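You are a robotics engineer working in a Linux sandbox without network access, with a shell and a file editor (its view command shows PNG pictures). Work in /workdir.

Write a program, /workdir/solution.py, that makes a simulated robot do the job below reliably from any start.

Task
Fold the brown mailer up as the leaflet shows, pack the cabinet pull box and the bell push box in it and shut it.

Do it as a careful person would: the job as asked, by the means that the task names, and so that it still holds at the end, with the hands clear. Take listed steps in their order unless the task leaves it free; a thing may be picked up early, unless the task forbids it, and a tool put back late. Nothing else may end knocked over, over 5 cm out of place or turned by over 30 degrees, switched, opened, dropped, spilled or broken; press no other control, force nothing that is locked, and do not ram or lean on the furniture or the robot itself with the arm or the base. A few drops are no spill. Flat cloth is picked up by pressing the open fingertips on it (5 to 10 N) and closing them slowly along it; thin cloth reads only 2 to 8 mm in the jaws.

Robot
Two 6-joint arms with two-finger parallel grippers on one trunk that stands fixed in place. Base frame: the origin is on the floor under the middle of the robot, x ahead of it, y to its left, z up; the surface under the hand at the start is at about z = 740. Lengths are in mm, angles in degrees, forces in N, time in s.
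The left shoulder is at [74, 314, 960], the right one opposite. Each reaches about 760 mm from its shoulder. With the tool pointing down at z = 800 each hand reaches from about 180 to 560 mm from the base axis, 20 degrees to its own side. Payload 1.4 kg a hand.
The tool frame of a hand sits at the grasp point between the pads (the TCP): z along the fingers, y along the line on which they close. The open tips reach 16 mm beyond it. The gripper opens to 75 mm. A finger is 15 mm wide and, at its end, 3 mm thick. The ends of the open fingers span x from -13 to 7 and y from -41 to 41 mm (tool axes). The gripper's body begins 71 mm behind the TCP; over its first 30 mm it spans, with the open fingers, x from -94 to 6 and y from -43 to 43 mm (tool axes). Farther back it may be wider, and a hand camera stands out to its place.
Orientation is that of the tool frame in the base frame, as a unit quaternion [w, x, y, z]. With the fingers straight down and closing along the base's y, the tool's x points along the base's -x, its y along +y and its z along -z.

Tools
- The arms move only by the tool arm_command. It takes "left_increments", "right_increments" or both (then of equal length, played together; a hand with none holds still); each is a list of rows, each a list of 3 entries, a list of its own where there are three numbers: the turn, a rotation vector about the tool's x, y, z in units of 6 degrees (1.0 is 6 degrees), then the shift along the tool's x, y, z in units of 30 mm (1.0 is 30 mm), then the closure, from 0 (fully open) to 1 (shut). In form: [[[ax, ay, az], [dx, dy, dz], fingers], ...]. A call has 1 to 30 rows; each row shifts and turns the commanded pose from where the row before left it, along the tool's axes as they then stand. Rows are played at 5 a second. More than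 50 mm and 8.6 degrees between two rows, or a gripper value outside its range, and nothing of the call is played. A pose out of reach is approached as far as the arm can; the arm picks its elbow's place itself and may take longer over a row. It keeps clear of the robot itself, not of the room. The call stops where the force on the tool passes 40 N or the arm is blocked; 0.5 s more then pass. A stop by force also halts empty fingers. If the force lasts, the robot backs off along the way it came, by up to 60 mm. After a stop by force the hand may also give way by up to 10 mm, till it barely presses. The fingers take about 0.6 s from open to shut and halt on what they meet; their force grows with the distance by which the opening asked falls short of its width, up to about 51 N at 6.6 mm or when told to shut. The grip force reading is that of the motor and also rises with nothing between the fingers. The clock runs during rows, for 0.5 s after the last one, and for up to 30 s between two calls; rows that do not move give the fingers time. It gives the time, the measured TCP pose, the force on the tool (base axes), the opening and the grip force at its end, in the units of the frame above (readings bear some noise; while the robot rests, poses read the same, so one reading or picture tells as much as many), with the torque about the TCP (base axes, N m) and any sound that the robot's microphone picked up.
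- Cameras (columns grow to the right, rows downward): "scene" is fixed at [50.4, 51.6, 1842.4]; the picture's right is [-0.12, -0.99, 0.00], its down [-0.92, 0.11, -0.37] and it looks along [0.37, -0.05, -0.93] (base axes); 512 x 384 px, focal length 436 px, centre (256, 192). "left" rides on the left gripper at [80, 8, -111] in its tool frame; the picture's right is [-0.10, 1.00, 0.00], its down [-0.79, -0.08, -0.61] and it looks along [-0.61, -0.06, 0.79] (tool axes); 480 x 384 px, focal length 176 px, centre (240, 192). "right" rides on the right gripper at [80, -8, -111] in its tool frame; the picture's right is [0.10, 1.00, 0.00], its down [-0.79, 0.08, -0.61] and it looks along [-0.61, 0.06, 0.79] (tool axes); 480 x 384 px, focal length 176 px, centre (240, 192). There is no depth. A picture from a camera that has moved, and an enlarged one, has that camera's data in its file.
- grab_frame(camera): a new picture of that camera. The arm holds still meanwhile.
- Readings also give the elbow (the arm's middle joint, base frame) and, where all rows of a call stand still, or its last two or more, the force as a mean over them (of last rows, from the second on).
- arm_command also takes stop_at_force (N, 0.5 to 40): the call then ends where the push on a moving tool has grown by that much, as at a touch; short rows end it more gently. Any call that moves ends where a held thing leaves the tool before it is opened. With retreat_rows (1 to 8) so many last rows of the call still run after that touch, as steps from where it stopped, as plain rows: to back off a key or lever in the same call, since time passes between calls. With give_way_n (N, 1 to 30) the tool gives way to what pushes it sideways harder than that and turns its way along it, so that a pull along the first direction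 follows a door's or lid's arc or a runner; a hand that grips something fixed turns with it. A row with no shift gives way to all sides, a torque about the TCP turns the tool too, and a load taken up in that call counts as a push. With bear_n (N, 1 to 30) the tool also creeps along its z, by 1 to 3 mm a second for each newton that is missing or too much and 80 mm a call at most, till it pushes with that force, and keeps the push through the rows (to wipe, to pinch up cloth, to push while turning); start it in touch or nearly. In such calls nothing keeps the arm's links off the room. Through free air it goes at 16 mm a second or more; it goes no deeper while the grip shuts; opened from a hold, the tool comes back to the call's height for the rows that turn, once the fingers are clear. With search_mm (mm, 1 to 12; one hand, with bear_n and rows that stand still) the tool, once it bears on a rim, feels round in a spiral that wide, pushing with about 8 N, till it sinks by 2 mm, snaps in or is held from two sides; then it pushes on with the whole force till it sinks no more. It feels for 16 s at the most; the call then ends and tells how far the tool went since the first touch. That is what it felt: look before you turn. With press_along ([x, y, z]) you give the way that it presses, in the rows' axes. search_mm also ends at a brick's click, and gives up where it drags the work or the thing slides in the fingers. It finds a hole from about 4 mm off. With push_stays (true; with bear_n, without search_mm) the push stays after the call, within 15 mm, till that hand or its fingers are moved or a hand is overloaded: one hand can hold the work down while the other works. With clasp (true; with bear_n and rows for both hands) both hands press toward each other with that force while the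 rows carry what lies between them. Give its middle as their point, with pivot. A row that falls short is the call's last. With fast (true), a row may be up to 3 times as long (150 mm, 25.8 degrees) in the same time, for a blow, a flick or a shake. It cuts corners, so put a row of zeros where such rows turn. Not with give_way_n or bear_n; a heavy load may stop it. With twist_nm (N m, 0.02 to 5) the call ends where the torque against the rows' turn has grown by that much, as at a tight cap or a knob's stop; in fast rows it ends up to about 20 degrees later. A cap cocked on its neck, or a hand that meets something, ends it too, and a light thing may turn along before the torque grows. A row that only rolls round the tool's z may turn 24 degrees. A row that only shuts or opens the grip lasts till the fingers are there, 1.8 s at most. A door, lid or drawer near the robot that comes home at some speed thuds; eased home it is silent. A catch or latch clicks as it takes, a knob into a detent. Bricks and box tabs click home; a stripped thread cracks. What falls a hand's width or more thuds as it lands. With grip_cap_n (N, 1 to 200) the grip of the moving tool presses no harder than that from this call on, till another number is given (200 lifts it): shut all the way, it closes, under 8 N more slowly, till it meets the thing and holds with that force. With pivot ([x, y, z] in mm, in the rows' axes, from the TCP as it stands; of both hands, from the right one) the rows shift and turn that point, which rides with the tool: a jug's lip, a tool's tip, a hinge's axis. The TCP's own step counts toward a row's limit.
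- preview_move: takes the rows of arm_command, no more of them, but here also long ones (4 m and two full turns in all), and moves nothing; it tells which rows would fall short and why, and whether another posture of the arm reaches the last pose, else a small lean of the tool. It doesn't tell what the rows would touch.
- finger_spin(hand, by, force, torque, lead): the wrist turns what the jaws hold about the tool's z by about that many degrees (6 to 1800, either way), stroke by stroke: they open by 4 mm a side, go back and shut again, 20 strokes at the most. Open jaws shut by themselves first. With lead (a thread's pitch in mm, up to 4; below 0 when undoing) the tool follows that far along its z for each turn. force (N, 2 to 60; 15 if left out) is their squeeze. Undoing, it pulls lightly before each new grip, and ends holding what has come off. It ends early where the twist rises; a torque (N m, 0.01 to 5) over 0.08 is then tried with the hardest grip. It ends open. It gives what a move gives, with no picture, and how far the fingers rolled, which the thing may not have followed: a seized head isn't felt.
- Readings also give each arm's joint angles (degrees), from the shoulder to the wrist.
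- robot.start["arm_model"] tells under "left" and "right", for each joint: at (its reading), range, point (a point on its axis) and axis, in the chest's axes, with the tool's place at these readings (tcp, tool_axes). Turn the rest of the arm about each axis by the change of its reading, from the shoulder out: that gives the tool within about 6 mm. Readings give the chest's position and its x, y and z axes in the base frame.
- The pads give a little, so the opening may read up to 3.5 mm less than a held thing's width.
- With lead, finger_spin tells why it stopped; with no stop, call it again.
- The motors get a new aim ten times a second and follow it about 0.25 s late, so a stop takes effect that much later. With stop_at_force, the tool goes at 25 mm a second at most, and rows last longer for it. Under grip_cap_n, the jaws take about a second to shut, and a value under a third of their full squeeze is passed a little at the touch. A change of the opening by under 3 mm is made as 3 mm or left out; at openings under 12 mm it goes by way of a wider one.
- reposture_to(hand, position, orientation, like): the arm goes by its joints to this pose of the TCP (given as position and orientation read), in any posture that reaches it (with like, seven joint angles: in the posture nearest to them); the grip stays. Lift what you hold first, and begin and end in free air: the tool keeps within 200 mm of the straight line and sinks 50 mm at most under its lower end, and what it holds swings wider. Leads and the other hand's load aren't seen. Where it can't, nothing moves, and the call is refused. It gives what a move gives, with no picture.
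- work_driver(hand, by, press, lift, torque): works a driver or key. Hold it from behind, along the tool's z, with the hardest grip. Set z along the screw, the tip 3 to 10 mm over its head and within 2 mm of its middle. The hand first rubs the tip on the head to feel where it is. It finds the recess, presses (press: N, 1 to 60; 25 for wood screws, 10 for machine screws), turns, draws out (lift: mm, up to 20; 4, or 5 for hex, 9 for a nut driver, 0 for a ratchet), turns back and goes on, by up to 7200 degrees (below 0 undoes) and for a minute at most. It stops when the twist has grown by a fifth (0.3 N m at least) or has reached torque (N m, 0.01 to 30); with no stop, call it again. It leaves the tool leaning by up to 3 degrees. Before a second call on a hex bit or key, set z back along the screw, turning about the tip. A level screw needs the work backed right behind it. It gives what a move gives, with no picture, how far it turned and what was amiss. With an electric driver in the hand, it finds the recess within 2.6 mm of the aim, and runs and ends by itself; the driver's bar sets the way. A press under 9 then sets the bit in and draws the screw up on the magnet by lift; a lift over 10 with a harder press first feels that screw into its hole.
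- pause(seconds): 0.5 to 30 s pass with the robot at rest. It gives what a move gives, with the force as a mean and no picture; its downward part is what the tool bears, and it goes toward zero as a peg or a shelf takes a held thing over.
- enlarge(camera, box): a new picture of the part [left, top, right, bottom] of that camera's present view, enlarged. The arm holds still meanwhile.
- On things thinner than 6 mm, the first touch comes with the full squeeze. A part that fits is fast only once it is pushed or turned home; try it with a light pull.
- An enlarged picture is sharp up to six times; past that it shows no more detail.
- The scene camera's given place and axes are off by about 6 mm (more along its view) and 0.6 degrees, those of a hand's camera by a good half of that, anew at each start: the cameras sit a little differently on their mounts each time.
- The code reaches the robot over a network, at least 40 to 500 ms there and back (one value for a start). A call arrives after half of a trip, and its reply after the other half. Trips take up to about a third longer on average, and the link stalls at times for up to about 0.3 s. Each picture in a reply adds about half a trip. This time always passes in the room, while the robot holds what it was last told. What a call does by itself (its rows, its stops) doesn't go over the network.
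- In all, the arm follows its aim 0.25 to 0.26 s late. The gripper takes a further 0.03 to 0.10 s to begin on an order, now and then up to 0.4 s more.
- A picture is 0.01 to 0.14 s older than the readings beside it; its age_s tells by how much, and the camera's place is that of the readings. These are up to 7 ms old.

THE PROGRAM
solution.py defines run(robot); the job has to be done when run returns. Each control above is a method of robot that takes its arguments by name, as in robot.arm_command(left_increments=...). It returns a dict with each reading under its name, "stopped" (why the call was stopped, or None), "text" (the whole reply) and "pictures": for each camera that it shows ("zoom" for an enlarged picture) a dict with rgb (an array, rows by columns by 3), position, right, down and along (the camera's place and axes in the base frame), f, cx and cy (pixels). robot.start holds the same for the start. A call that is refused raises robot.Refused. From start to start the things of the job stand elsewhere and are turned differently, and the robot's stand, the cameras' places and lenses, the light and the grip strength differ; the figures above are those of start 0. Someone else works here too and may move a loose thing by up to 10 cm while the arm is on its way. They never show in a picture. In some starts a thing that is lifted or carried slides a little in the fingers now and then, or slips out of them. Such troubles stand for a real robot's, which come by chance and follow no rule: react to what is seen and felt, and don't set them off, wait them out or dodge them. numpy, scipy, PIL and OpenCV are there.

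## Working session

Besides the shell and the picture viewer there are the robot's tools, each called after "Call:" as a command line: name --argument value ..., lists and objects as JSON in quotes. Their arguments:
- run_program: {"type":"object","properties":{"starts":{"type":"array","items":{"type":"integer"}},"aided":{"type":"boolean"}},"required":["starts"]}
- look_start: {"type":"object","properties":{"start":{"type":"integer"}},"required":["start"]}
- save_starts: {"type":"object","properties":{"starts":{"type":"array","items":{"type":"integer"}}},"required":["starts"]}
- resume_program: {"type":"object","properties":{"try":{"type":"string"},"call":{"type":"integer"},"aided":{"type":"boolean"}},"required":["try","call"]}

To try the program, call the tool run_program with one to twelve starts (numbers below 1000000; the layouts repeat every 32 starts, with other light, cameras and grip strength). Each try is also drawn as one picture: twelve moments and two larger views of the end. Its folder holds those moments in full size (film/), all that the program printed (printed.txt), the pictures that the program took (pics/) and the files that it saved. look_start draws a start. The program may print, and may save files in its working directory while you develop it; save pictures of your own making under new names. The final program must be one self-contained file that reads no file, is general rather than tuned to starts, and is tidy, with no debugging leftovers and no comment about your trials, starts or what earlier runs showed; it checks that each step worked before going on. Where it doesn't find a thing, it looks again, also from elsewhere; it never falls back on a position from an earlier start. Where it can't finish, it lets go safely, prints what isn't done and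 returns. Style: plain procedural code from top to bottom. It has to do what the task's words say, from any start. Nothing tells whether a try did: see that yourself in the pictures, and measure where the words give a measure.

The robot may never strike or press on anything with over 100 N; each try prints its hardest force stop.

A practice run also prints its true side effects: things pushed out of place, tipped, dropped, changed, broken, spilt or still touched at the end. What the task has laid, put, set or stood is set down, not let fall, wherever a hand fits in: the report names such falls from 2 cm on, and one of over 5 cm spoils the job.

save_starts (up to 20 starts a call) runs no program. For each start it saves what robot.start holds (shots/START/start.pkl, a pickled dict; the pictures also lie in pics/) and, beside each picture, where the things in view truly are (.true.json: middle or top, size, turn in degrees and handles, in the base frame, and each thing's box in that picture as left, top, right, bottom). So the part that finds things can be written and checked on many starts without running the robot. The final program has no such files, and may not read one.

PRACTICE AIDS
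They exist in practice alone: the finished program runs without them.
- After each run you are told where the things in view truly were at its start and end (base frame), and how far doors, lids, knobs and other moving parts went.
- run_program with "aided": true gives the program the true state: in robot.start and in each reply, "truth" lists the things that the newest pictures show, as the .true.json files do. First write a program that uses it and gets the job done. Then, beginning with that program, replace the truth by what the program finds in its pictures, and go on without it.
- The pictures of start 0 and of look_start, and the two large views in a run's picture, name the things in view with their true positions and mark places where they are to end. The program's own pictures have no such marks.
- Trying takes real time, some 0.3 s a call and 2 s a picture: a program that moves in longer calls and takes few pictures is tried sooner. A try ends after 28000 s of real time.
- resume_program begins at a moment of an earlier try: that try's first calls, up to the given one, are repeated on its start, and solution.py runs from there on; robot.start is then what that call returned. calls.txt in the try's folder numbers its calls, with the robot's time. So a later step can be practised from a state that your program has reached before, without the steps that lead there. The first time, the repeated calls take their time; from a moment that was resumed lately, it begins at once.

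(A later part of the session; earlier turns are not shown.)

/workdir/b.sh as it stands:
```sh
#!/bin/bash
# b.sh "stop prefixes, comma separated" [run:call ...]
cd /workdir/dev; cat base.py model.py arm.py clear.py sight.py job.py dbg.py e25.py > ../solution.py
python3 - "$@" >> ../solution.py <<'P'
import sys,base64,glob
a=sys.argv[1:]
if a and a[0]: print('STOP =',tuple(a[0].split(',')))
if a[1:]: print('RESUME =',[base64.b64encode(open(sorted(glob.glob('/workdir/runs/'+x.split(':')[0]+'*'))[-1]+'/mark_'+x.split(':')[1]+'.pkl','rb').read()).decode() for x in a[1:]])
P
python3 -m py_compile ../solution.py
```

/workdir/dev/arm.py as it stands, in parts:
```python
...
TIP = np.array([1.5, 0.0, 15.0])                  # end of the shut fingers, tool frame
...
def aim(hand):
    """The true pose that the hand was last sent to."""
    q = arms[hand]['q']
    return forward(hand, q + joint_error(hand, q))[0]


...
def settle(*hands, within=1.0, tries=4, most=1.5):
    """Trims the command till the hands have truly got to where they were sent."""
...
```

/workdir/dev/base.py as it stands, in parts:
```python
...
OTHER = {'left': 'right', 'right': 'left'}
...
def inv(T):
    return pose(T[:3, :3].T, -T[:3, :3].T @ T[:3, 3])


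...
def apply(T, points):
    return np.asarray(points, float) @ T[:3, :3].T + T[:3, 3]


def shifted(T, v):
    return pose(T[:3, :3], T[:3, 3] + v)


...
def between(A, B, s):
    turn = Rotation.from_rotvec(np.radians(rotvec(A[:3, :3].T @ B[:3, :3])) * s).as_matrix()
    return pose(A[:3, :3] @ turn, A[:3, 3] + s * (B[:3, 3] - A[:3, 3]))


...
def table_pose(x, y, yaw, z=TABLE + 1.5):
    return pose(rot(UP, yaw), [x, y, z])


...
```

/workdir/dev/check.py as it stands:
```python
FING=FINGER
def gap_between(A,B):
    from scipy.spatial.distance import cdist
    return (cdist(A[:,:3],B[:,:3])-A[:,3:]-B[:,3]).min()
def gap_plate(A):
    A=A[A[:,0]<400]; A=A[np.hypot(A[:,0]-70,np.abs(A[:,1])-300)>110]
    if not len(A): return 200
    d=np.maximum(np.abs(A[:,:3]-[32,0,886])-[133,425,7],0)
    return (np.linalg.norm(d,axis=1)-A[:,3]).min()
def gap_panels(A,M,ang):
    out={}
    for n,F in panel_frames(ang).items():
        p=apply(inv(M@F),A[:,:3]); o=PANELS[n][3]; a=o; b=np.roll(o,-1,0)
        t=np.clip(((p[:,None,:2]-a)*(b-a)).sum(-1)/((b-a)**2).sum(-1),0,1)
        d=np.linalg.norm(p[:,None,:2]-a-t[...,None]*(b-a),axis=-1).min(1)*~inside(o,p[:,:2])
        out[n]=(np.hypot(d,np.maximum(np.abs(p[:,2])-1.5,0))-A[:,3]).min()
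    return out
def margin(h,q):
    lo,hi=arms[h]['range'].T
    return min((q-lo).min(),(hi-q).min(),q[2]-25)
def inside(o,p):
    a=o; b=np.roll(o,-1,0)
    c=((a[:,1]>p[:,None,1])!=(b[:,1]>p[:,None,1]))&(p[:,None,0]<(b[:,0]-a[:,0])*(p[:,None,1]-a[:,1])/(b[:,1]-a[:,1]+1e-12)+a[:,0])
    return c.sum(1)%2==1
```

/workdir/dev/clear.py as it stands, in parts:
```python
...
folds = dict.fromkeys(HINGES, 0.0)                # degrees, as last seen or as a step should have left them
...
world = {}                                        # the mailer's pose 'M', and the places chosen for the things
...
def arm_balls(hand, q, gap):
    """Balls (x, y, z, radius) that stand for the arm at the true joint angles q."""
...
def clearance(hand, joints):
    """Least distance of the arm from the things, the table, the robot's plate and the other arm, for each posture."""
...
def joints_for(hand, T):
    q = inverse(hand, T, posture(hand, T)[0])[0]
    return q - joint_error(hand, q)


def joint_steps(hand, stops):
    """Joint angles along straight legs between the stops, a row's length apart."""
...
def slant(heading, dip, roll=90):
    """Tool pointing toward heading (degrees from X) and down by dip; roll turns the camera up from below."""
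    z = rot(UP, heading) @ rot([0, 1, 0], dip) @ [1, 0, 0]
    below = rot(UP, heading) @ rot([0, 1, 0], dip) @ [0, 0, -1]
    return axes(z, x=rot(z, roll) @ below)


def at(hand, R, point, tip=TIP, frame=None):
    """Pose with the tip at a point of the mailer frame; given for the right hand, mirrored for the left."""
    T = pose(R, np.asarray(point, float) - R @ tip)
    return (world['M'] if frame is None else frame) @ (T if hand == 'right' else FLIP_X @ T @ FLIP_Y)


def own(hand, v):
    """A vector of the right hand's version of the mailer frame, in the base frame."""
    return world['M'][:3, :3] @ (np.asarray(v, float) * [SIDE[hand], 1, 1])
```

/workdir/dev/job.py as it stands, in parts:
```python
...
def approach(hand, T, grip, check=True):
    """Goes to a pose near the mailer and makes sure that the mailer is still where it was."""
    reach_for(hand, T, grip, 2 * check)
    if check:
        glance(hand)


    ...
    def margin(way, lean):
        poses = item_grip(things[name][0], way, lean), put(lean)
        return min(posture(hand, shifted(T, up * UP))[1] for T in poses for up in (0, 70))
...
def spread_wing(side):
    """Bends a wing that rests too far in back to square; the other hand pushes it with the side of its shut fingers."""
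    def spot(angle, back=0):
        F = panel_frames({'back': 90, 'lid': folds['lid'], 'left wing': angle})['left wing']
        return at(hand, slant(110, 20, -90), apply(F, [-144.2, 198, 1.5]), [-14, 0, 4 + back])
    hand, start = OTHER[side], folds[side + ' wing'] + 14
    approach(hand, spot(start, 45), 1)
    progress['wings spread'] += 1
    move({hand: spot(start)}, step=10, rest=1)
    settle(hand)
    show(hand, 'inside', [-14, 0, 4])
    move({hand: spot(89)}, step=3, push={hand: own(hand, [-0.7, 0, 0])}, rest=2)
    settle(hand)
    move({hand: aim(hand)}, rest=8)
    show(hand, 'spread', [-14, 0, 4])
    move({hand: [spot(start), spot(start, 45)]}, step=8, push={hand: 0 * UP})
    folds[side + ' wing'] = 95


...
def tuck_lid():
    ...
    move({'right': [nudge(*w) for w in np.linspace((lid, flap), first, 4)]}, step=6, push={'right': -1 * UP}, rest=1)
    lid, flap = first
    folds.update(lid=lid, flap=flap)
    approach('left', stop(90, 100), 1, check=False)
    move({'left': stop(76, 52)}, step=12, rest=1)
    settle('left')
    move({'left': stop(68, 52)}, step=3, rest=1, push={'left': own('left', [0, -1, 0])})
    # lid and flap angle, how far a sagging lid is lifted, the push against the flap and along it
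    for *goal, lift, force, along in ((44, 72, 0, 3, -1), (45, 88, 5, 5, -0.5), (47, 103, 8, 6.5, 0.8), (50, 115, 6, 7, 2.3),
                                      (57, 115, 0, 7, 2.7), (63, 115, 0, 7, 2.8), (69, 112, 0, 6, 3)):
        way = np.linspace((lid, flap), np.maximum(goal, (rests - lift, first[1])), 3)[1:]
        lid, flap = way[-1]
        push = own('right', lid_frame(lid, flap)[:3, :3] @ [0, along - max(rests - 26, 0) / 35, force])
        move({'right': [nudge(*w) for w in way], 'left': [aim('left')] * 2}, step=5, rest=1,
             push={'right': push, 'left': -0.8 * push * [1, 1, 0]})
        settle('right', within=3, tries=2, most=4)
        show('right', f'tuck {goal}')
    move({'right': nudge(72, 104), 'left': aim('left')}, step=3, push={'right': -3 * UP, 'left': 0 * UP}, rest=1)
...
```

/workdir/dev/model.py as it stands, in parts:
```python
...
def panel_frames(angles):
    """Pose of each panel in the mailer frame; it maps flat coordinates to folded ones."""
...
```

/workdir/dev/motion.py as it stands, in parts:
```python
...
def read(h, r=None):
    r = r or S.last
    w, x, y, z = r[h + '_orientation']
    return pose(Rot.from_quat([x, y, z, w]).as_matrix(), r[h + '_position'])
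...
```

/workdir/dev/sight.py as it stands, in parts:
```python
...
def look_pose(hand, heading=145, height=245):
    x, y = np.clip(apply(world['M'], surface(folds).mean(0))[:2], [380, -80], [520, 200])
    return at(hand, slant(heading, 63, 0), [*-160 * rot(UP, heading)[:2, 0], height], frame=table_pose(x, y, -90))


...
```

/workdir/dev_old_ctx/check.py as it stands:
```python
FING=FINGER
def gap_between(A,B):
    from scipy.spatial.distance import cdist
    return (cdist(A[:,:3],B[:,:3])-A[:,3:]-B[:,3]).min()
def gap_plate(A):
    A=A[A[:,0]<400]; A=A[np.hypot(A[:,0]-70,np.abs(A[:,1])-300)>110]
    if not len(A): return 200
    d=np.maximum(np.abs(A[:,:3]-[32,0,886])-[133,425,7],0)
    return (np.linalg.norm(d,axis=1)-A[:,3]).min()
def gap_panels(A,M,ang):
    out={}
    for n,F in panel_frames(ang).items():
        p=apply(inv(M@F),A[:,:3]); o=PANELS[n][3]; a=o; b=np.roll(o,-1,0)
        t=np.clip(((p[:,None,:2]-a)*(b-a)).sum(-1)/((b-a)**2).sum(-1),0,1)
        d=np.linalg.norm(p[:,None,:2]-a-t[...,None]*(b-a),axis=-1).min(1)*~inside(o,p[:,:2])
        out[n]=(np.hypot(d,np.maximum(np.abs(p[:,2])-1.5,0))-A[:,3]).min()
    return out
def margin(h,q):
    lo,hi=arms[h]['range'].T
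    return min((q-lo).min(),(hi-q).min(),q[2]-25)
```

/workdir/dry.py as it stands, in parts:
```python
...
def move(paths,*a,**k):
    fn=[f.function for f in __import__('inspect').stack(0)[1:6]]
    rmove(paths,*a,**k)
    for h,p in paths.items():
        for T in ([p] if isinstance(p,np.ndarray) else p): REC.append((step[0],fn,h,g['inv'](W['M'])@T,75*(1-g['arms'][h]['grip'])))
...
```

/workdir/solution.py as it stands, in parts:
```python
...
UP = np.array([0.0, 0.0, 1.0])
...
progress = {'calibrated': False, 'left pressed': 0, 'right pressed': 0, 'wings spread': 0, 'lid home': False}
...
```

```bash
cd /workdir && cat >> /tmp/sw.py <<'P'
print()
for M in [(446,-11,-87),(430,-14,-88),(436,-6,-94)]:
  world['M']=table_pose(*M); hand='right'
  folds.update({hand+' wing':96,OTHER[hand]+' wing':103})
  for dip in (20,28):
   def spot(angle, back=0):
        F = panel_frames({'back': 90, 'lid': folds['lid'], 'left wing': angle})['left wing']
        return at(hand, slant(110, dip, -90), apply(F, [-144.2, 198, 1.5]), [-14, 0, 4 + back])
   for b,sh in ((0,(0,0,0)),(35,(0,0,0)),(35,(50,0,10)),(35,(0,0,25)),(45,(60,0,25)),(45,(120,0,25)),(45,(180,0,25))):
    T=shifted(spot(117,b),own(hand,sh)); q=joints_for(hand,T); A=arm_balls(hand,q,0); P=gap_panels(A,world['M'],folds); k=sorted(P,key=P.get)[:2]
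    st=joints_for(hand,look_pose(hand)); 
    print(M,dip,b,sh,'tip',apply(inv(world['M'])@T,TIP).round(),'margin',round(margin(hand,q)),'plate',round(gap_plate(A)),{n:round(P[n]) for n in k},'direct',clearance(hand,joint_steps(hand,[st,q])).min().round())
P
python3 /tmp/sw.py | sed -n '/^$/,$p'
```

```text
(446, -11, -87) 20 0 (0, 0, 0) tip [-49.   1. 104.] margin 35 plate 42 {'left wing': 6, 'flap': 25} direct -11.0
(446, -11, -87) 20 35 (0, 0, 0) tip [-38. -30. 116.] margin 34 plate 31 {'left wing': 28, 'flap': 45} direct -2.0
(446, -11, -87) 20 35 (50, 0, 10) tip [ 12. -30. 126.] margin 29 plate 37 {'flap': 38, 'lid': 51} direct 0.0
(446, -11, -87) 20 35 (0, 0, 25) tip [-38. -30. 141.] margin 40 plate 53 {'flap': 27, 'left wing': 34} direct 0.0
(446, -11, -87) 20 45 (60, 0, 25) tip [ 26. -39. 144.] margin 28 plate 50 {'flap': 30, 'lid': 51} direct 0.0
(446, -11, -87) 20 45 (120, 0, 25) tip [ 86. -39. 144.] margin 18 plate 47 {'right wing': 20, 'flap': 37} direct 0.0
(446, -11, -87) 20 45 (180, 0, 25) tip [146. -39. 144.] margin 9 plate 44 {'right wing': 61, 'flap': 63} direct 3.0
(446, -11, -87) 28 0 (0, 0, 0) tip [-49.   0. 102.] margin 45 plate 70 {'left wing': 4, 'flap': 13} direct -11.0
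(446, -11, -87) 28 35 (0, 0, 0) tip [-38. -29. 119.] margin 46 plate 65 {'left wing': 26, 'flap': 33} direct 0.0
(446, -11, -87) 28 35 (50, 0, 10) tip [ 12. -29. 129.] margin 36 plate 73 {'flap': 26, 'lid': 48} direct 0.0
(446, -11, -87) 28 35 (0, 0, 25) tip [-38. -29. 144.] margin 46 plate 80 {'flap': 17, 'left wing': 35} direct 0.0
(446, -11, -87) 28 45 (60, 0, 25) tip [ 25. -37. 148.] margin 33 plate 80 {'flap': 20, 'lid': 47} direct 0.0
(446, -11, -87) 28 45 (120, 0, 25) tip [ 85. -37. 148.] margin 23 plate 82 {'right wing': 21, 'flap': 29} direct 0.0
(446, -11, -87) 28 45 (180, 0, 25) tip [145. -37. 148.] margin 15 plate 83 {'flap': 57, 'right wing': 60} direct 15.0
(430, -14, -88) 20 0 (0, 0, 0) tip [-49.   1. 104.] margin 35 plate 32 {'left wing': 6, 'flap': 25} direct -12.0
(430, -14, -88) 20 35 (0, 0, 0) tip [-38. -30. 116.] margin 35 plate 26 {'left wing': 28, 'flap': 45} direct -3.0
(430, -14, -88) 20 35 (50, 0, 10) tip [ 12. -30. 126.] margin 29 plate 32 {'flap': 38, 'lid': 51} direct 0.0
(430, -14, -88) 20 35 (0, 0, 25) tip [-38. -30. 141.] margin 40 plate 43 {'flap': 27, 'left wing': 34} direct 0.0
(430, -14, -88) 20 45 (60, 0, 25) tip [ 26. -39. 144.] margin 26 plate 41 {'flap': 30, 'lid': 51} direct 0.0
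(430, -14, -88) 20 45 (120, 0, 25) tip [ 86. -39. 144.] margin 15 plate 42 {'right wing': 20, 'flap': 37} direct 0.0
(430, -14, -88) 20 45 (180, 0, 25) tip [146. -39. 144.] margin 6 plate 41 {'right wing': 61, 'flap': 63} direct 3.0
(430, -14, -88) 28 0 (0, 0, 0) tip [-49.   0. 102.] margin 46 plate 62 {'left wing': 4, 'flap': 13} direct -12.0
(430, -14, -88) 28 35 (0, 0, 0) tip [-38. -29. 119.] margin 45 plate 52 {'left wing': 26, 'flap': 33} direct 0.0
(430, -14, -88) 28 35 (50, 0, 10) tip [ 12. -29. 129.] margin 34 plate 60 {'flap': 26, 'lid': 48} direct 0.0
(430, -14, -88) 28 35 (0, 0, 25) tip [-38. -29. 144.] margin 46 plate 69 {'flap': 17, 'left wing': 35} direct 0.0
(430, -14, -88) 28 45 (60, 0, 25) tip [ 25. -37. 148.] margin 31 plate 69 {'flap': 20, 'lid': 47} direct 0.0
(430, -14, -88) 28 45 (120, 0, 25) tip [ 85. -37. 148.] margin 20 plate 70 {'right wing': 21, 'flap': 29} direct 0.0
(430, -14, -88) 28 45 (180, 0, 25) tip [145. -37. 148.] margin 12 plate 72 {'flap': 57, 'right wing': 60} direct 14.0
(436, -6, -94) 20 0 (0, 0, 0) tip [-49.   1. 104.] margin 42 plate 42 {'left wing': 6, 'flap': 25} direct -12.0
(436, -6, -94) 20 35 (0, 0, 0) tip [-38. -30. 116.] margin 42 plate 33 {'left wing': 28, 'flap': 45} direct -1.0
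(436, -6, -94) 20 35 (50, 0, 10) tip [ 12. -30. 126.] margin 36 plate 37 {'flap': 38, 'lid': 51} direct 0.0
(436, -6, -94) 20 35 (0, 0, 25) tip [-38. -30. 141.] margin 45 plate 50 {'flap': 27, 'left wing': 34} direct 0.0
(436, -6, -94) 20 45 (60, 0, 25) tip [ 26. -39. 144.] margin 33 plate 42 {'flap': 30, 'lid': 51} direct 0.0
(436, -6, -94) 20 45 (120, 0, 25) tip [ 86. -39. 144.] margin 20 plate 39 {'right wing': 20, 'flap': 37} direct 0.0
(436, -6, -94) 20 45 (180, 0, 25) tip [146. -39. 144.] margin 9 plate 37 {'right wing': 61, 'flap': 63} direct 0.0
(436, -6, -94) 28 0 (0, 0, 0) tip [-49.   0. 102.] margin 51 plate 72 {'left wing': 4, 'flap': 13} direct -12.0
(436, -6, -94) 28 35 (0, 0, 0) tip [-38. -29. 119.] margin 49 plate 60 {'left wing': 26, 'flap': 33} direct 0.0
(436, -6, -94) 28 35 (50, 0, 10) tip [ 12. -29. 129.] margin 41 plate 63 {'flap': 27, 'lid': 48} direct 0.0
(436, -6, -94) 28 35 (0, 0, 25) tip [-38. -29. 144.] margin 49 plate 75 {'flap': 17, 'left wing': 34} direct 0.0
(436, -6, -94) 28 45 (60, 0, 25) tip [ 25. -37. 148.] margin 38 plate 70 {'flap': 20, 'lid': 47} direct 0.0
(436, -6, -94) 28 45 (120, 0, 25) tip [ 85. -37. 148.] margin 26 plate 68 {'right wing': 21, 'flap': 29} direct 0.0
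(436, -6, -94) 28 45 (180, 0, 25) tip [145. -37. 148.] margin 15 plate 65 {'flap': 57, 'right wing': 60} direct 12.0
```

```bash
cd /workdir && sed -i '/^for M in \[(446,-11,-87),(430,-14,-88),(463/,$d' /tmp/sw.py && cat >> /tmp/sw.py <<'P'
for M in [(446,-11,-87),(430,-14,-88),(436,-6,-94)]:
  world['M']=table_pose(*M); hand='right'
  folds.update({hand+' wing':96,OTHER[hand]+' wing':103})
  def spot(angle, back=0):
        F = panel_frames({'back': 90, 'lid': folds['lid'], 'left wing': angle})['left wing']
        return at(hand, slant(110, 24, -90), apply(F, [-144.2, 198, 1.5]), [-14, 0, 4 + back])
  for R,p in (((130,30,-90),(130,-60,130)),((140,35,-70),(120,-70,130)),((130,40,-70),(90,-80,130)),((145,45,-45),(120,-80,130))):
    T=at(hand,slant(*R),p); q=joints_for(hand,T)
    st=joints_for(hand,look_pose(hand)); way=[joints_for(hand,between(T,spot(117,40),s)) for s in np.linspace(0,1,12)]+[joints_for(hand,spot(117,b)) for b in (30,20)]
    print(M,R,p,'margin',round(min(margin(hand,q) for q in way)),'direct',clearance(hand,joint_steps(hand,[st,q])).min().round(),'in',clearance(hand,way).round(), 'end',gap_panels(arm_balls(hand,joints_for(hand,spot(89)),0),world['M'],folds)['flap'].round())
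P
python3 /tmp/sw.py
```

```text
(446, -11, -87) (130, 30, -90) (130, -60, 130) margin 10 direct 21.0 in [49. 35. 24. 15. 14. 22. 34. 41. 41. 41. 41. 29. 24. 18.] end 26.0
(446, -11, -87) (140, 35, -70) (120, -70, 130) margin 17 direct 29.0 in [46. 35. 26. 21. 22. 29. 38. 40. 40. 40. 40. 29. 24. 18.] end 26.0
(446, -11, -87) (130, 40, -70) (90, -80, 130) margin 22 direct 20.0 in [40. 34. 32. 34. 38. 45. 44. 43. 42. 41. 41. 29. 24. 18.] end 26.0
(446, -11, -87) (145, 45, -45) (120, -80, 130) margin 28 direct 39.0 in [52. 41. 34. 28. 27. 32. 38. 38. 38. 39. 40. 29. 24. 18.] end 26.0
(430, -14, -88) (130, 30, -90) (130, -60, 130) margin 6 direct 20.0 in [49. 35. 24. 15. 14. 22. 34. 41. 41. 40. 39. 29. 24. 18.] end 26.0
(430, -14, -88) (140, 35, -70) (120, -70, 130) margin 14 direct 29.0 in [46. 35. 26. 21. 22. 29. 38. 40. 40. 40. 40. 29. 24. 18.] end 26.0
(430, -14, -88) (130, 40, -70) (90, -80, 130) margin 19 direct 20.0 in [40. 34. 32. 34. 38. 45. 44. 43. 42. 41. 41. 29. 24. 18.] end 26.0
(430, -14, -88) (145, 45, -45) (120, -80, 130) margin 25 direct 39.0 in [52. 41. 34. 28. 27. 32. 38. 38. 38. 39. 40. 29. 24. 18.] end 26.0
(436, -6, -94) (130, 30, -90) (130, -60, 130) margin 6 direct 13.0 in [49. 36. 24. 15. 14. 22. 34. 41. 41. 41. 41. 29. 24. 18.] end 26.0
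(436, -6, -94) (140, 35, -70) (120, -70, 130) margin 13 direct 25.0 in [46. 35. 26. 21. 22. 29. 38. 40. 40. 40. 40. 29. 24. 18.] end 26.0
(436, -6, -94) (130, 40, -70) (90, -80, 130) margin 22 direct 15.0 in [40. 34. 32. 34. 38. 45. 44. 43. 42. 42. 41. 29. 24. 18.] end 26.0
(436, -6, -94) (145, 45, -45) (120, -80, 130) margin 26 direct 36.0 in [52. 41. 34. 28. 27. 32. 38. 38. 38. 39. 40. 29. 24. 18.] end 26.0
```

```bash
cd /workdir && python3 - <<'P'
s=open('dev/job.py').read()
s=s.replace("slant(110, 20, -90)","slant(110, 24, -90)")
s=s.replace('''    approach(hand, spot(start, 45), 1)
    progress['wings spread'] += 1
    move({hand: spot(start)}, step=10, rest=1)
''','''    outside = at(hand, slant(145, 45, -45), [120, -80, 130])
    approach(hand, outside, 1)
    progress['wings spread'] += 1
    move({hand: spot(start, 40)}, step=20)
    move({hand: spot(start)}, step=10, rest=1)
''')
s=s.replace('''    move({hand: [spot(start), spot(start, 45)]}, step=8, push={hand: 0 * UP})
''','''    move({hand: [spot(start), spot(start, 40)]}, step=8, push={hand: 0 * UP})
    move({hand: outside}, step=20)
''')
open('dev/job.py','w').write(s)
P
./b.sh "" && python3 dry.py 24 -v 2>&1 | tail -22 | cut -c1-160 | head -10; for d in runs/061_*; do echo $d $(grep "shut the lid" $d/trace.txt | cut -d' ' -f4 | tr '\n' ' '); done
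./b.sh "" 061_start190:766 061_start184:760
```

```text
[ pack the two boxes 867
[ pack the two boxes 912
[ shut the lid 954
  !! shut the lid ['fold_wing', 'ready_lid', 'shut_lid'] {'l:left wing': 0}
  !! shut the lid ['fold_wing', 'ready_lid', 'shut_lid'] {'r:right wing': 0}
[ shut the lid 1086
[ shut the lid 1111
[ shut the lid 1135
  !! shut the lid ['tuck_lid', 'shut_lid', 'shut_mailer'] {'l:lid': -1}
  !! shut the lid ['tuck_lid', 'shut_lid', 'shut_mailer'] {'l:lid': -2}
runs/061_start160 @719 @799
runs/061_start165 @809 @892
runs/061_start166 @738 @778 @856
runs/061_start168 @693 @731 @810
runs/061_start169 @681 @769
runs/061_start170 @697 @738 @823
runs/061_start172 @748 @831
runs/061_start177 @664 @749
runs/061_start179 @748 @840
runs/061_start184 @670 @760 @799 @837 @882 @923 @936
runs/061_start189 @696 @780
runs/061_start190 @681 @766
```

Call:
resume_program --try "061_start190" --call 766 --aided true

```text
start 190: the program ran to its end; ended at 1585 s after 178 calls; force stops 0; side effects: none; picture: runs/065_start190/film.png
truly, at the start (base frame, mm): brown mailer middle [391.0, 297.0, 741.0], turned -161.0 degrees; cabinet pull box middle [277.0, 515.0, 750.0], turned -12.0 degrees; brown mailer inside top [393.0, 293.0, 743.0], turned -161.0 degrees; bell push box middle [386.0, -259.0, 750.0], turned 37.0 degrees; brown mailer front wall middle [361.0, 387.0, 741.0], turned to 0.0 degrees (shut 90.0, open 0.0); brown mailer right front ear middle [245.0, 346.0, 741.0], turned to -0.0 degrees (shut 90.0, open 0.0); brown mailer right outer wall middle [267.0, 254.0, 741.0], turned to 0.0 degrees (shut 90.0, open 0.0); brown mailer right wall top middle [232.0, 242.0, 741.0], turned to 0.0 degrees (shut 90.0, open 0.0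); brown mailer left front ear middle [477.0, 425.0, 741.0], turned to -0.0 degrees (shut 90.0, open 0.0); brown mailer right inner wall middle [197.0, 231.0, 741.0], turned to 0.0 degrees (shut 90.0, open 0.0); brown mailer right back ear middle [306.0, 169.0, 741.0], turned to 0.0 degrees (shut 90.0, open 0.0); brown mailer back wall middle [422.0, 207.0, 741.0], turned to -0.0 degrees (shut 90.0, open 0.0); brown mailer left outer wall middle [516.0, 340.0, 741.0], turned to 0.0 degrees (shut 90.0, open 0.0); brown mailer left wall top middle [551.0, 352.0, 741.0], turned to 0.0 degrees (shut 90.0, open 0.0); brown mailer left back ear middle [538.0, 248.0, 741.0], turned to 0.0 degrees (shut 90.0, open 0.0); brown mailer left inner wall middle [585.0, 363.0, 741.0], turned to 0.0 degrees (shut 90.0, open 0.0)
truly, at the end (base frame, mm): brown mailer middle [454.0, -48.0, 741.0], turned -83.0 degrees; brown mailer left wall top middle [442.0, 47.0, 809.0], turned to 84.4 degrees (shut 90.0, open 0.0); brown mailer right wall top middle [465.0, -142.0, 809.0], turned to 87.4 degrees (shut 90.0, open 0.0); brown mailer right front ear middle [431.0, -146.0, 774.0], turned to 89.5 degrees (shut 90.0, open 0.0); brown mailer left lid wing middle [445.0, 33.0, 782.0], turned to 103.2 degrees (shut 90.0, open 0.0); brown mailer left outer wall middle [442.0, 50.0, 775.0], turned to 89.6 degrees (shut 90.0, open 0.0); brown mailer left inner wall middle [442.0, 43.0, 776.0], turned to 94.9 degrees (shut 90.0, open 0.0); brown mailer right lid wing middle [465.0, -132.0, 781.0], turned to 95.4 degrees (shut 90.0, open 0.0); brown mailer right outer wall middle [466.0, -146.0, 775.0], turned to 89.6 degrees (shut 90.0, open 0.0); brown mailer right inner wall middle [465.0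, -138.0, 776.0], turned to 92.0 degrees (shut 90.0, open 0.0); brown mailer lid middle [454.0, -48.0, 806.0], turned to 91.4 degrees (shut 90.0, open 0.0); brown mailer front wall middle [392.0, -55.0, 775.0], turned to 89.4 degrees (shut 90.0, open 0.0); brown mailer tuck flap middle [395.0, -55.0, 774.0], turned to 88.1 degrees (shut 90.0, open 0.0); brown mailer back wall middle [514.0, -40.0, 775.0], turned to 90.8 degrees (shut 90.0, open 0.0); leaflet middle [710.0, -335.0, 873.0], turned -68.0 degrees
truly, parts that move: brown mailer front wall turns from 90 (shut) to 0 (open) degrees: 0 at the start, 0 to 160.9 on the way, 89.4 at the end; brown mailer right front ear turns from 90 (shut) to 0 (open) degrees: -0 at the start, -75.4 to 172 on the way, 89.5 at the end; brown mailer right outer wall turns from 90 (shut) to 0 (open) degrees: 0 at the start, 0 to 90.5 on the way, 89.6 at the end; brown mailer right wall top turns from 90 (shut) to 0 (open) degrees: 0 at the start, 0 to 98.1 on the way, 87.4 at the end; brown mailer left front ear turns from 90 (shut) to 0 (open) degrees: -0 at the start, -77.3 to 172 on the way, 89.6 at the end; brown mailer right inner wall turns from 90 (shut) to 0 (open) degrees: 0 at the start, 0 to 99.5 on the way, 92 at the end; brown mailer right back ear turns from 90 (shut) to 0 (open) degrees: 0 at the start, -1.2 to 162.9 on the way, 89.6 at the end; brown mailer back wall turns from 90 (shut) to 0 (open) degrees: -0 at the start, -0 to 139.3 on the way, 90.8 at the end
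DONE
```

```bash
cd /workdir && cut -c1-170 runs/065_start190/trace.txt
```

```text
[shut the lid @766 t=1295 cpu=2]
    . inside r tip=-59,-15,105 err=-1,-0,-1 F=-1,1,2 g=0 440,-14,741,-88,0 flap=47 LW=104 lid=26 RW=96
    . spread r tip=-87,-21,102 err=-0,0,-1 F=2,2,-1 g=0 439,-12,741,-88,0 flap=47 LW=84 lid=25 RW=96
look #1 0.78 446,-11,-88 flap=46 LW=83 lid=26 RW=95
[shut the lid @783 t=1324 cpu=3]
    . wing 90 l tip=-82,17,114 err=8,-8,1 F=4,1,-1 g=58 439,-12,741,-88,0 flap=47 LW=102 lid=25 RW=96
    . wing 115 l tip=-67,16,119 err=6,-4,2 F=5,1,-3 g=42 439,-13,741,-88,0 flap=47 LW=122 lid=24 RW=96
    . wing 138 l tip=-60,22,124 err=2,1,2 F=-1,1,-3 g=28 439,-18,741,-87,0 flap=47 LW=139 lid=25 RW=96
    . pinch l tip=-58,32,127 err=-1,2,0 F=-4,1,2 g=5 446,-21,741,-85,0 flap=47 LW=172 lid=26 RW=96
look #4 0.78 452,-18,-85 flap=47 LW=175 lid=27 RW=94
look #6 0.80 453,-19,-85 flap=47 lid=27 RW=94  ## TRUE 446,-21,742,-85,0 d=2 LW:172
    . wing 140 l tip=-63,21,121 err=-2,1,-0 F=4,0,0 g=28 447,-23,741,-86,0 flap=47 LW=137 lid=28 RW=96
    . wing 115 l tip=-73,20,117 err=1,1,2 F=2,-1,1 g=42 447,-23,741,-86,0 flap=47 LW=117 lid=26 RW=96
    . wing 90 l tip=-90,25,114 err=-0,1,2 F=-4,-0,2 g=58 447,-23,741,-86,0 flap=47 LW=104 lid=26 RW=96
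look #8 0.77 454,-21,-85 flap=46 LW=103 lid=26 RW=95
[shut the lid @813 t=1370 cpu=5]
    . inside r tip=-60,-15,108 err=-1,-1,-0 F=2,4,-4 g=0 447,-23,741,-86,0 flap=47 LW=104 lid=26 RW=96
    . spread r tip=-87,-20,104 err=-0,0,-0 F=0,0,3 g=0 448,-23,741,-86,0 flap=47 LW=84 lid=24 RW=96
look #11 0.78 454,-21,-86 flap=46 LW=83 lid=25 RW=96
[shut the lid @831 t=1400 cpu=6]
    . wing 90 l tip=-83,17,113 err=7,-10,-1 F=2,1,-0 g=58 447,-23,741,-86,0 flap=47 LW=100 lid=24 RW=96
    . wing 115 l tip=-68,17,118 err=6,-5,1 F=4,0,-2 g=42 447,-23,741,-86,0 flap=47 LW=122 lid=25 RW=96
    . wing 138 l tip=-61,19,122 err=1,-4,-1 F=-1,0,-3 g=29 447,-29,741,-85,0 flap=47 LW=134 lid=25 RW=96
    . pinch l tip=-57,33,128 err=-0,1,0 F=-5,3,1 g=6 451,-32,741,-85,0 flap=47 LW=172 lid=24 RW=96
look #14 0.79 458,-30,-84 flap=47 LW=8 lid=29 RW=94  ## TRUE 451,-32,742,-85,0 d=1 LW:172
look #16 0.77 458,-31,-84 flap=46 LW=7 lid=29 RW=94  ## TRUE 451,-33,742,-85,0 d=2 LW:172
    . wing 140 l tip=-63,21,119 err=-2,3,-1 F=5,0,-3 g=28 453,-36,741,-85,0 flap=47 LW=136 lid=28 RW=96
    . wing 115 l tip=-72,19,115 err=1,1,2 F=2,-2,1 g=42 453,-36,741,-85,0 flap=47 LW=116 lid=26 RW=96
    . wing 90 l tip=-90,25,114 err=1,2,3 F=-1,1,3 g=58 453,-36,741,-85,0 flap=47 LW=104 lid=26 RW=96
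look #18 0.76 460,-34,-85 flap=46 LW=104 lid=27 RW=96
[shut the lid @857 t=1447 cpu=9]
    . inside r tip=-59,-15,106 err=0,-0,-0 F=0,1,2 g=0 453,-36,741,-85,0 flap=47 LW=104 lid=26 RW=96
    . spread r tip=-85,-22,98 err=1,-1,-4 F=2,2,-3 g=0 452,-35,741,-85,0 flap=47 LW=84 lid=25 RW=96
look #21 0.78 459,-33,-85 flap=46 LW=83 lid=26 RW=95
[shut the lid @876 t=1478 cpu=10]
    . wing 90 l tip=-81,13,113 err=9,-13,0 F=-3,1,0 g=58 452,-35,741,-85,0 flap=47 LW=101 lid=25 RW=96
    . wing 115 l tip=-68,13,116 err=6,-8,-0 F=-1,2,-3 g=42 452,-36,741,-85,0 flap=47 LW=119 lid=27 RW=96
    . wing 138 l tip=-60,18,121 err=2,-3,-1 F=0,1,-3 g=28 452,-42,741,-85,0 flap=47 LW=133 lid=25 RW=96
    . pinch l tip=-57,29,126 err=-0,-1,-1 F=-6,3,3 g=5 454,-45,741,-84,0 flap=47 LW=172 lid=25 RW=96
look #24 0.78 461,-42,-83 flap=46 LW=172 lid=26 RW=95
look #26 0.78 461,-43,-83 flap=46 LW=173 lid=27 RW=95
    . wing 140 l tip=-63,20,118 err=-2,-1,-4 F=4,0,-2 g=28 454,-47,741,-84,0 flap=47 LW=137 lid=28 RW=96
    . wing 115 l tip=-71,18,114 err=2,-2,-2 F=3,-2,-1 g=42 454,-47,741,-84,0 flap=47 LW=118 lid=27 RW=96
    . wing 90 l tip=-88,24,113 err=2,-2,1 F=0,-1,0 g=58 454,-47,741,-84,0 flap=47 LW=104 lid=27 RW=96
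look #28 0.76 461,-45,-83 flap=45 LW=103 lid=27 RW=95
[shut the lid @906 t=1524 cpu=12]
    . tuck [44, 72] r tip=7,-36,151 err=2,1,-1 F=-2,0,5 g=37 454,-47,741,-83,0 flap=70 LW=103 lid=46 RW=95
    . tuck [45, 88] r tip=7,-35,143 err=2,-1,-0 F=-5,0,6 g=37 454,-47,741,-83,0 flap=84 LW=103 lid=48 RW=95
    . tuck [47, 103] r tip=7,-27,135 err=2,3,1 F=-8,-3,4 g=37 454,-47,741,-83,0 flap=108 LW=103 lid=48 RW=95
    . tuck [50, 115] r tip=7,-25,126 err=2,2,1 F=-10,-3,6 g=38 454,-48,742,-83,0 flap=115 LW=103 lid=45 RW=95
    . tuck [57, 115] r tip=6,-30,112 err=1,1,-0 F=-6,-3,8 g=38 454,-48,741,-83,0 flap=115 LW=103 lid=54 RW=95
    . tuck [63, 115] r tip=5,-33,102 err=1,1,1 F=-7,-3,8 g=38 454,-48,741,-83,0 flap=115 LW=103 lid=60 RW=95
    . tuck [69, 112] r tip=5,-36,89 err=-0,2,0 F=-5,-2,7 g=38 454,-48,741,-83,0 flap=115 LW=103 lid=68 RW=95
  >> stopped in row 4 (right hand): the held thing left the tool; the commanded pose is now the measured one
    . home r tip=10,-68,56 err=5,-6,-6 F=0,1,14 g=75 454,-48,741,-83,0 LW=103 lid=91 RW=95
look #31 0.88 461,-47,-83 flap=92 LW=103 lid=92 RW=96
DONE
```

```bash
cd /workdir && python3 - <<'P'
s=open('dev/job.py').read()
s=s.replace('''    move({hand: spot(89)}, step=3, push={hand: own(hand, [-0.7, 0, 0])}, rest=2)
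    settle(hand)
    move({hand: aim(hand)}, rest=8)
''','''    move({hand: spot(93)}, step=3, rest=2)
    settle(hand)
''')
s=s.replace("[-14, 0, 4 + back]","[-18.5, 0, 4 + back]").replace("[-14, 0, 4])","[-18.5, 0, 4])")
s=s.replace("step=8, push={hand: 0 * UP})\n    move({hand: outside}","step=8)\n    move({hand: outside}")
s=s.replace("folds[side + ' wing'] = 95","folds[side + ' wing'] = 93")
open('dev/job.py','w').write(s)
P
grep -n "def spread_wing" -A22 dev/job.py; ./b.sh "" 061_start190:766 061_start184:760
```

```text
915:def spread_wing(side):
916-    """Bends a wing that rests too far in back to square; the other hand pushes it with the side of its shut fingers."""
917-    def spot(angle, back=0):
918-        F = panel_frames({'back': 90, 'lid': folds['lid'], 'left wing': angle})['left wing']
919-        return at(hand, slant(110, 24, -90), apply(F, [-144.2, 198, 1.5]), [-18.5, 0, 4 + back])
920-    hand, start = OTHER[side], folds[side + ' wing'] + 14
921-    outside = at(hand, slant(145, 45, -45), [120, -80, 130])
922-    approach(hand, outside, 1)
923-    progress['wings spread'] += 1
924-    move({hand: spot(start, 40)}, step=20)
925-    move({hand: spot(start)}, step=10, rest=1)
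926-    settle(hand)
927-    show(hand, 'inside', [-18.5, 0, 4])
928-    move({hand: spot(93)}, step=3, rest=2)
929-    settle(hand)
930-    show(hand, 'spread', [-18.5, 0, 4])
931-    move({hand: [spot(start), spot(start, 40)]}, step=8)
932-    move({hand: outside}, step=20)
933-    folds[side + ' wing'] = 93
934-
935-
936-def astride_lid(point, finger, gap, dip):
937-    """The right hand's pose with its lower (1) or upper (-1) fingertip at a point, pointing toward the lid's hinge."""
```

Call:
resume_program --try "061_start190" --call 766 --aided true

```text
start 190: the program ran to its end; ended at 1389 s after 61 calls; force stops 0; side effects: none; picture: runs/066_start190/film.png
truly, at the start (base frame, mm): brown mailer middle [391.0, 297.0, 741.0], turned -161.0 degrees; cabinet pull box middle [277.0, 515.0, 750.0], turned -12.0 degrees; brown mailer inside top [393.0, 293.0, 743.0], turned -161.0 degrees; bell push box middle [386.0, -259.0, 750.0], turned 37.0 degrees; brown mailer front wall middle [361.0, 387.0, 741.0], turned to 0.0 degrees (shut 90.0, open 0.0); brown mailer right front ear middle [245.0, 346.0, 741.0], turned to -0.0 degrees (shut 90.0, open 0.0); brown mailer right outer wall middle [267.0, 254.0, 741.0], turned to 0.0 degrees (shut 90.0, open 0.0); brown mailer right wall top middle [232.0, 242.0, 741.0], turned to 0.0 degrees (shut 90.0, open 0.0); brown mailer left front ear middle [477.0, 425.0, 741.0], turned to -0.0 degrees (shut 90.0, open 0.0); brown mailer right inner wall middle [197.0, 231.0, 741.0], turned to 0.0 degrees (shut 90.0, open 0.0); brown mailer right back ear middle [306.0, 169.0, 741.0], turned to 0.0 degrees (shut 90.0, open 0.0); brown mailer back wall middle [422.0, 207.0, 741.0], turned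 to -0.0 degrees (shut 90.0, open 0.0); brown mailer left outer wall middle [516.0, 340.0, 741.0], turned to 0.0 degrees (shut 90.0, open 0.0); brown mailer left wall top middle [551.0, 352.0, 741.0], turned to 0.0 degrees (shut 90.0, open 0.0); brown mailer left back ear middle [538.0, 248.0, 741.0], turned to 0.0 degrees (shut 90.0, open 0.0); brown mailer left inner wall middle [585.0, 363.0, 741.0], turned to 0.0 degrees (shut 90.0, open 0.0)
truly, at the end (base frame, mm): brown mailer middle [423.0, -16.0, 741.0], turned -86.0 degrees; cabinet pull box middle [461.0, -18.0, 753.0], turned -86.0 degrees; brown mailer inside top [427.0, -16.0, 743.0], turned -86.0 degrees; bell push box middle [413.0, -20.0, 753.0], turned 94.0 degrees; brown mailer left wall top middle [417.0, 79.0, 809.0], turned to 84.4 degrees (shut 90.0, open 0.0); brown mailer right wall top middle [430.0, -111.0, 809.0], turned to 87.4 degrees (shut 90.0, open 0.0); brown mailer right front ear middle [396.0, -113.0, 774.0], turned to 89.5 degrees (shut 90.0, open 0.0); brown mailer left lid wing middle [418.0, 71.0, 781.0], turned to 89.1 degrees (shut 90.0, open 0.0); brown mailer left outer wall middle [417.0, 82.0, 775.0], turned to 89.6 degrees (shut 90.0, open 0.0); brown mailer left inner wall middle [417.0, 75.0, 776.0], turned to 94.9 degrees (shut 90.0, open 0.0); brown mailer right lid wing middle [430.0, -101.0, 781.0], turned to 94.2 degrees (shut 90.0, open 0.0); brown mailer right outer wall middle [430.0, -115.0, 775.0], turned to 89.6 degrees (shut 90.0, open 0.0); brown mailer right inner wall middle [430.0, -107.0, 776.0], turned to 92.0 degrees (shut 90.0, open 0.0); brown mailer lid middle [424.0, -16.0, 806.0], turned to 91.1 degrees (shut 90.0, open 0.0); brown mailer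 front wall middle [362.0, -20.0, 775.0], turned to 89.3 degrees (shut 90.0, open 0.0); brown mailer tuck flap middle [365.0, -20.0, 774.0], turned to 88.5 degrees (shut 90.0, open 0.0)
truly, parts that move: brown mailer front wall turns from 90 (shut) to 0 (open) degrees: 0 at the start, 0 to 89.7 on the way, 89.3 at the end; brown mailer right front ear turns from 90 (shut) to 0 (open) degrees: -0 at the start, -0 to 89.6 on the way, 89.5 at the end; brown mailer right outer wall turns from 90 (shut) to 0 (open) degrees: 0 at the start, 0 to 89.6 on the way, 89.6 at the end; brown mailer right wall top turns from 90 (shut) to 0 (open) degrees: 0 at the start, 0 to 87.4 on the way, 87.4 at the end; brown mailer left front ear turns from 90 (shut) to 0 (open) degrees: -0 at the start, -0 to 89.7 on the way, 89.6 at the end; brown mailer right inner wall turns from 90 (shut) to 0 (open) degrees: 0 at the start, 0 to 92 on the way, 92 at the end; brown mailer right back ear turns from 90 (shut) to 0 (open) degrees: 0 at the start, 0 to 0 on the way, 0 at the end; brown mailer back wall turns from 90 (shut) to 0 (open) degrees: -0 at the start, -0 to 91.1 on the way, 91.1 at the end
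DONE
```

```bash
cd /workdir && cut -c1-170 runs/066_start190/trace.txt
```

```text
[shut the lid @766 t=1295 cpu=1]
    . inside r tip=-59,-14,105 err=-0,0,-1 F=-4,-4,2 g=0 440,-14,741,-88,0 flap=47 LW=104 lid=26 RW=96
    . spread r tip=-81,-21,102 err=1,0,-1 F=2,0,3 g=0 440,-14,741,-88,0 flap=47 lid=26 RW=96
look #1 0.77 446,-12,-87 flap=46 LW=88 lid=27 RW=95
[shut the lid @781 t=1321 cpu=2]
    . tuck [44, 72] r tip=7,-37,152 err=2,0,-0 F=-2,-1,5 g=37 439,-14,741,-87,0 flap=68 lid=46 RW=96
    . tuck [45, 88] r tip=7,-34,141 err=2,0,-2 F=-4,-1,1 g=37 439,-14,741,-87,0 lid=49 RW=96
    . tuck [47, 103] r tip=7,-28,134 err=2,2,-0 F=-4,-1,2 g=37 439,-14,741,-87,0 flap=109 lid=50 RW=96
    . tuck [50, 115] r tip=5,-19,129 err=-0,8,4 F=2,1,-0 g=37 435,-16,741,-86,0 flap=128 lid=39 RW=94
    . tuck [57, 115] r tip=4,-25,117 err=-1,6,4 F=-1,-3,5 g=38 435,-16,741,-86,0 flap=129 lid=46 RW=94
    . tuck [63, 115] r tip=5,-30,103 err=0,4,2 F=-1,-0,4 g=38 431,-16,741,-85,0 flap=131 lid=55 RW=94
    . tuck [69, 112] r tip=3,-38,92 err=-2,0,2 F=-1,-1,7 g=38 431,-16,741,-85,0 flap=128 lid=64 RW=94
  >> stopped in row 4 (right hand): the held thing left the tool; the commanded pose is now the measured one
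    . home r tip=12,-66,56 err=7,-4,-5 F=-0,-0,13 g=75 423,-16,741,-86,0 lid=91 RW=94
look #4 0.88 430,-15,-86 flap=92 LW=87 lid=92 RW=95
DONE
```

View /workdir/runs/066_start190/film.png

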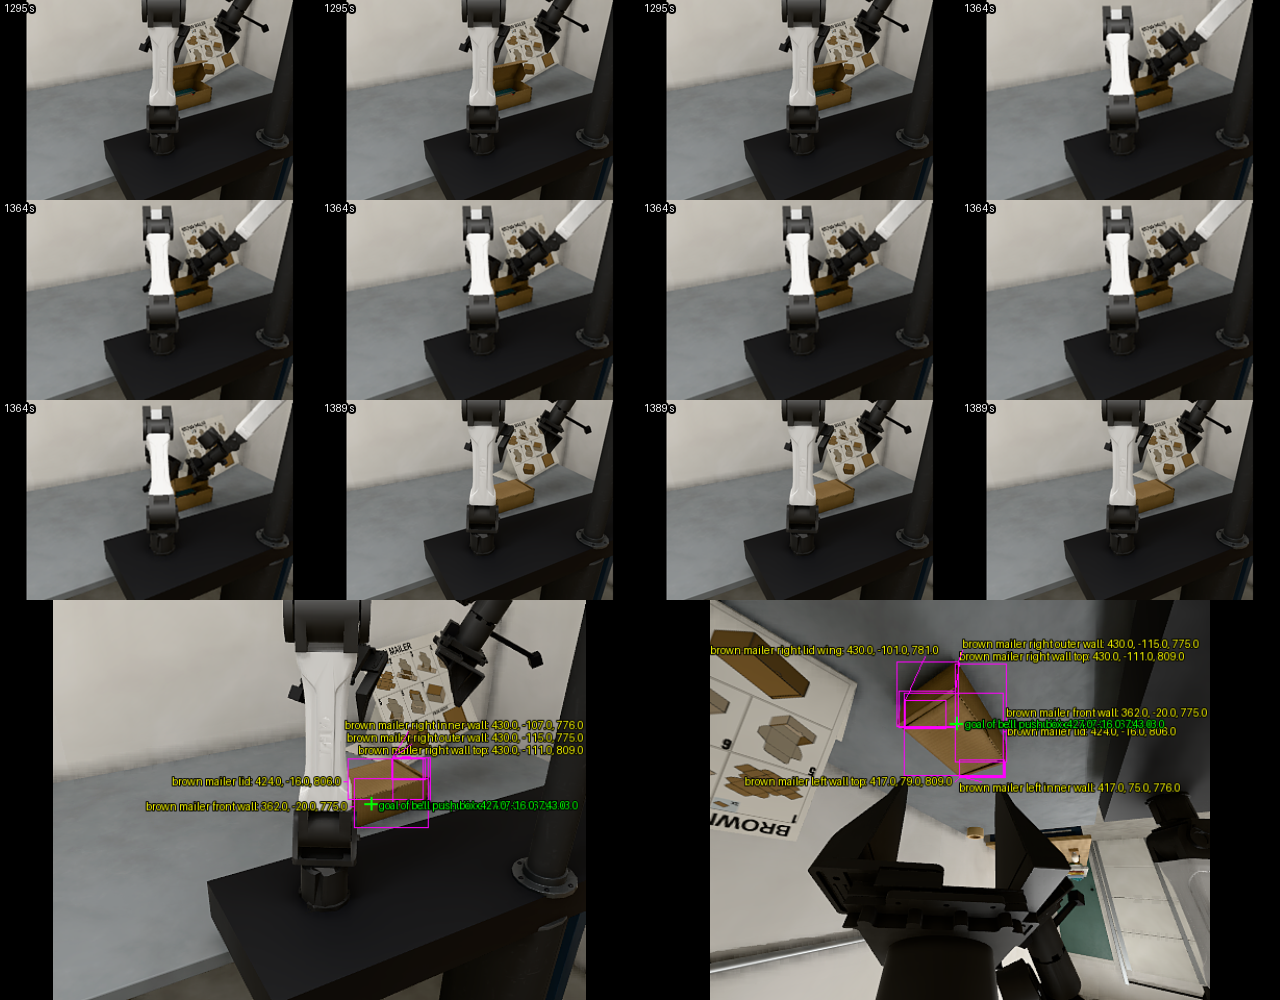

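```bash
cd /workdir && python3 - <<'P'
s=open('dev/job.py').read()
s=s.replace("move({hand: spot(93)}, step=3, rest=2)","move({hand: spot(96)}, step=3, rest=2)")
old='''(47, 103, 8, 6.5, 0.8), (50, 115, 6, 7, 2.3),
                                      (57, 115, 0, 7, 2.7), (63, 115, 0, 7, 2.8), (69, 112, 0, 6, 3)):'''
new='''(47, 103, 8, 6, 0.8), (50, 114, 6, 6, 2.1),
                                      (57, 114, 0, 5.8, 2.4), (63, 114, 0, 5.6, 2.4), (69, 111, 0, 4.8, 2.6)):'''
assert old in s
s=s.replace(old,new)
open('dev/job.py','w').write(s)
P
./b.sh "" 061_start190:766 061_start184:760
```

```text
(no output)
```

Call:
resume_program --try "061_start190" --call 766 --aided true

```text
start 190: the program ran to its end; ended at 1384 s after 57 calls; force stops 0; side effects: none; picture: runs/067_start190/film.png
truly, at the start (base frame, mm): brown mailer middle [391.0, 297.0, 741.0], turned -161.0 degrees; cabinet pull box middle [277.0, 515.0, 750.0], turned -12.0 degrees; brown mailer inside top [393.0, 293.0, 743.0], turned -161.0 degrees; bell push box middle [386.0, -259.0, 750.0], turned 37.0 degrees; brown mailer front wall middle [361.0, 387.0, 741.0], turned to 0.0 degrees (shut 90.0, open 0.0); brown mailer right front ear middle [245.0, 346.0, 741.0], turned to -0.0 degrees (shut 90.0, open 0.0); brown mailer right outer wall middle [267.0, 254.0, 741.0], turned to 0.0 degrees (shut 90.0, open 0.0); brown mailer right wall top middle [232.0, 242.0, 741.0], turned to 0.0 degrees (shut 90.0, open 0.0); brown mailer left front ear middle [477.0, 425.0, 741.0], turned to -0.0 degrees (shut 90.0, open 0.0); brown mailer right inner wall middle [197.0, 231.0, 741.0], turned to 0.0 degrees (shut 90.0, open 0.0); brown mailer right back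 ear middle [306.0, 169.0, 741.0], turned to 0.0 degrees (shut 90.0, open 0.0); brown mailer back wall middle [422.0, 207.0, 741.0], turned to -0.0 degrees (shut 90.0, open 0.0); brown mailer left outer wall middle [516.0, 340.0, 741.0], turned to 0.0 degrees (shut 90.0, open 0.0); brown mailer left wall top middle [551.0, 352.0, 741.0], turned to 0.0 degrees (shut 90.0, open 0.0); brown mailer left back ear middle [538.0, 248.0, 741.0], turned to 0.0 degrees (shut 90.0, open 0.0); brown mailer left inner wall middle [585.0, 363.0, 741.0], turned to 0.0 degrees (shut 90.0, open 0.0)
truly, at the end (base frame, mm): brown mailer middle [434.0, -15.0, 741.0], turned -86.0 degrees; cabinet pull box middle [471.0, -17.0, 753.0], turned -87.0 degrees; brown mailer inside top [438.0, -15.0, 743.0], turned -86.0 degrees; bell push box middle [424.0, -18.0, 753.0], turned 93.0 degrees; brown mailer left wall top middle [428.0, 80.0, 809.0], turned to 84.4 degrees (shut 90.0, open 0.0); brown mailer right wall top middle [440.0, -110.0, 809.0], turned to 87.4 degrees (shut 90.0, open 0.0); brown mailer right front ear middle [406.0, -112.0, 774.0], turned to 89.5 degrees (shut 90.0, open 0.0); brown mailer left lid wing middle [430.0, 71.0, 781.0], turned to 92.5 degrees (shut 90.0, open 0.0); brown mailer left outer wall middle [428.0, 84.0, 775.0], turned to 89.6 degrees (shut 90.0, open 0.0); brown mailer left inner wall middle [429.0, 76.0, 776.0], turned to 94.9 degrees (shut 90.0, open 0.0); brown mailer right lid wing middle [441.0, -100.0, 781.0], turned to 94.6 degrees (shut 90.0, open 0.0); brown mailer right outer wall middle [441.0, -113.0, 775.0], turned to 89.6 degrees (shut 90.0, open 0.0); brown mailer right inner wall middle [440.0, -106.0, 776.0], turned to 92.0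 degrees (shut 90.0, open 0.0); brown mailer lid middle [435.0, -15.0, 806.0], turned to 91.5 degrees (shut 90.0, open 0.0); brown mailer front wall middle [373.0, -19.0, 775.0], turned to 89.4 degrees (shut 90.0, open 0.0); brown mailer tuck flap middle [376.0, -18.0, 774.0], turned to 88.1 degrees (shut 90.0, open 0.0)
truly, parts that move: brown mailer front wall turns from 90 (shut) to 0 (open) degrees: 0 at the start, 0 to 89.7 on the way, 89.4 at the end; brown mailer right front ear turns from 90 (shut) to 0 (open) degrees: -0 at the start, -0 to 89.5 on the way, 89.5 at the end; brown mailer right outer wall turns from 90 (shut) to 0 (open) degrees: 0 at the start, 0 to 89.6 on the way, 89.6 at the end; brown mailer right wall top turns from 90 (shut) to 0 (open) degrees: 0 at the start, 0 to 87.4 on the way, 87.4 at the end; brown mailer left front ear turns from 90 (shut) to 0 (open) degrees: -0 at the start, -0 to 89.7 on the way, 89.6 at the end; brown mailer right inner wall turns from 90 (shut) to 0 (open) degrees: 0 at the start, 0 to 92 on the way, 92 at the end; brown mailer right back ear turns from 90 (shut) to 0 (open) degrees: 0 at the start, 0 to 0 on the way, 0 at the end; brown mailer back wall turns from 90 (shut) to 0 (open) degrees: -0 at the start, -0 to 91.1 on the way, 90.7 at the end
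DONE
```

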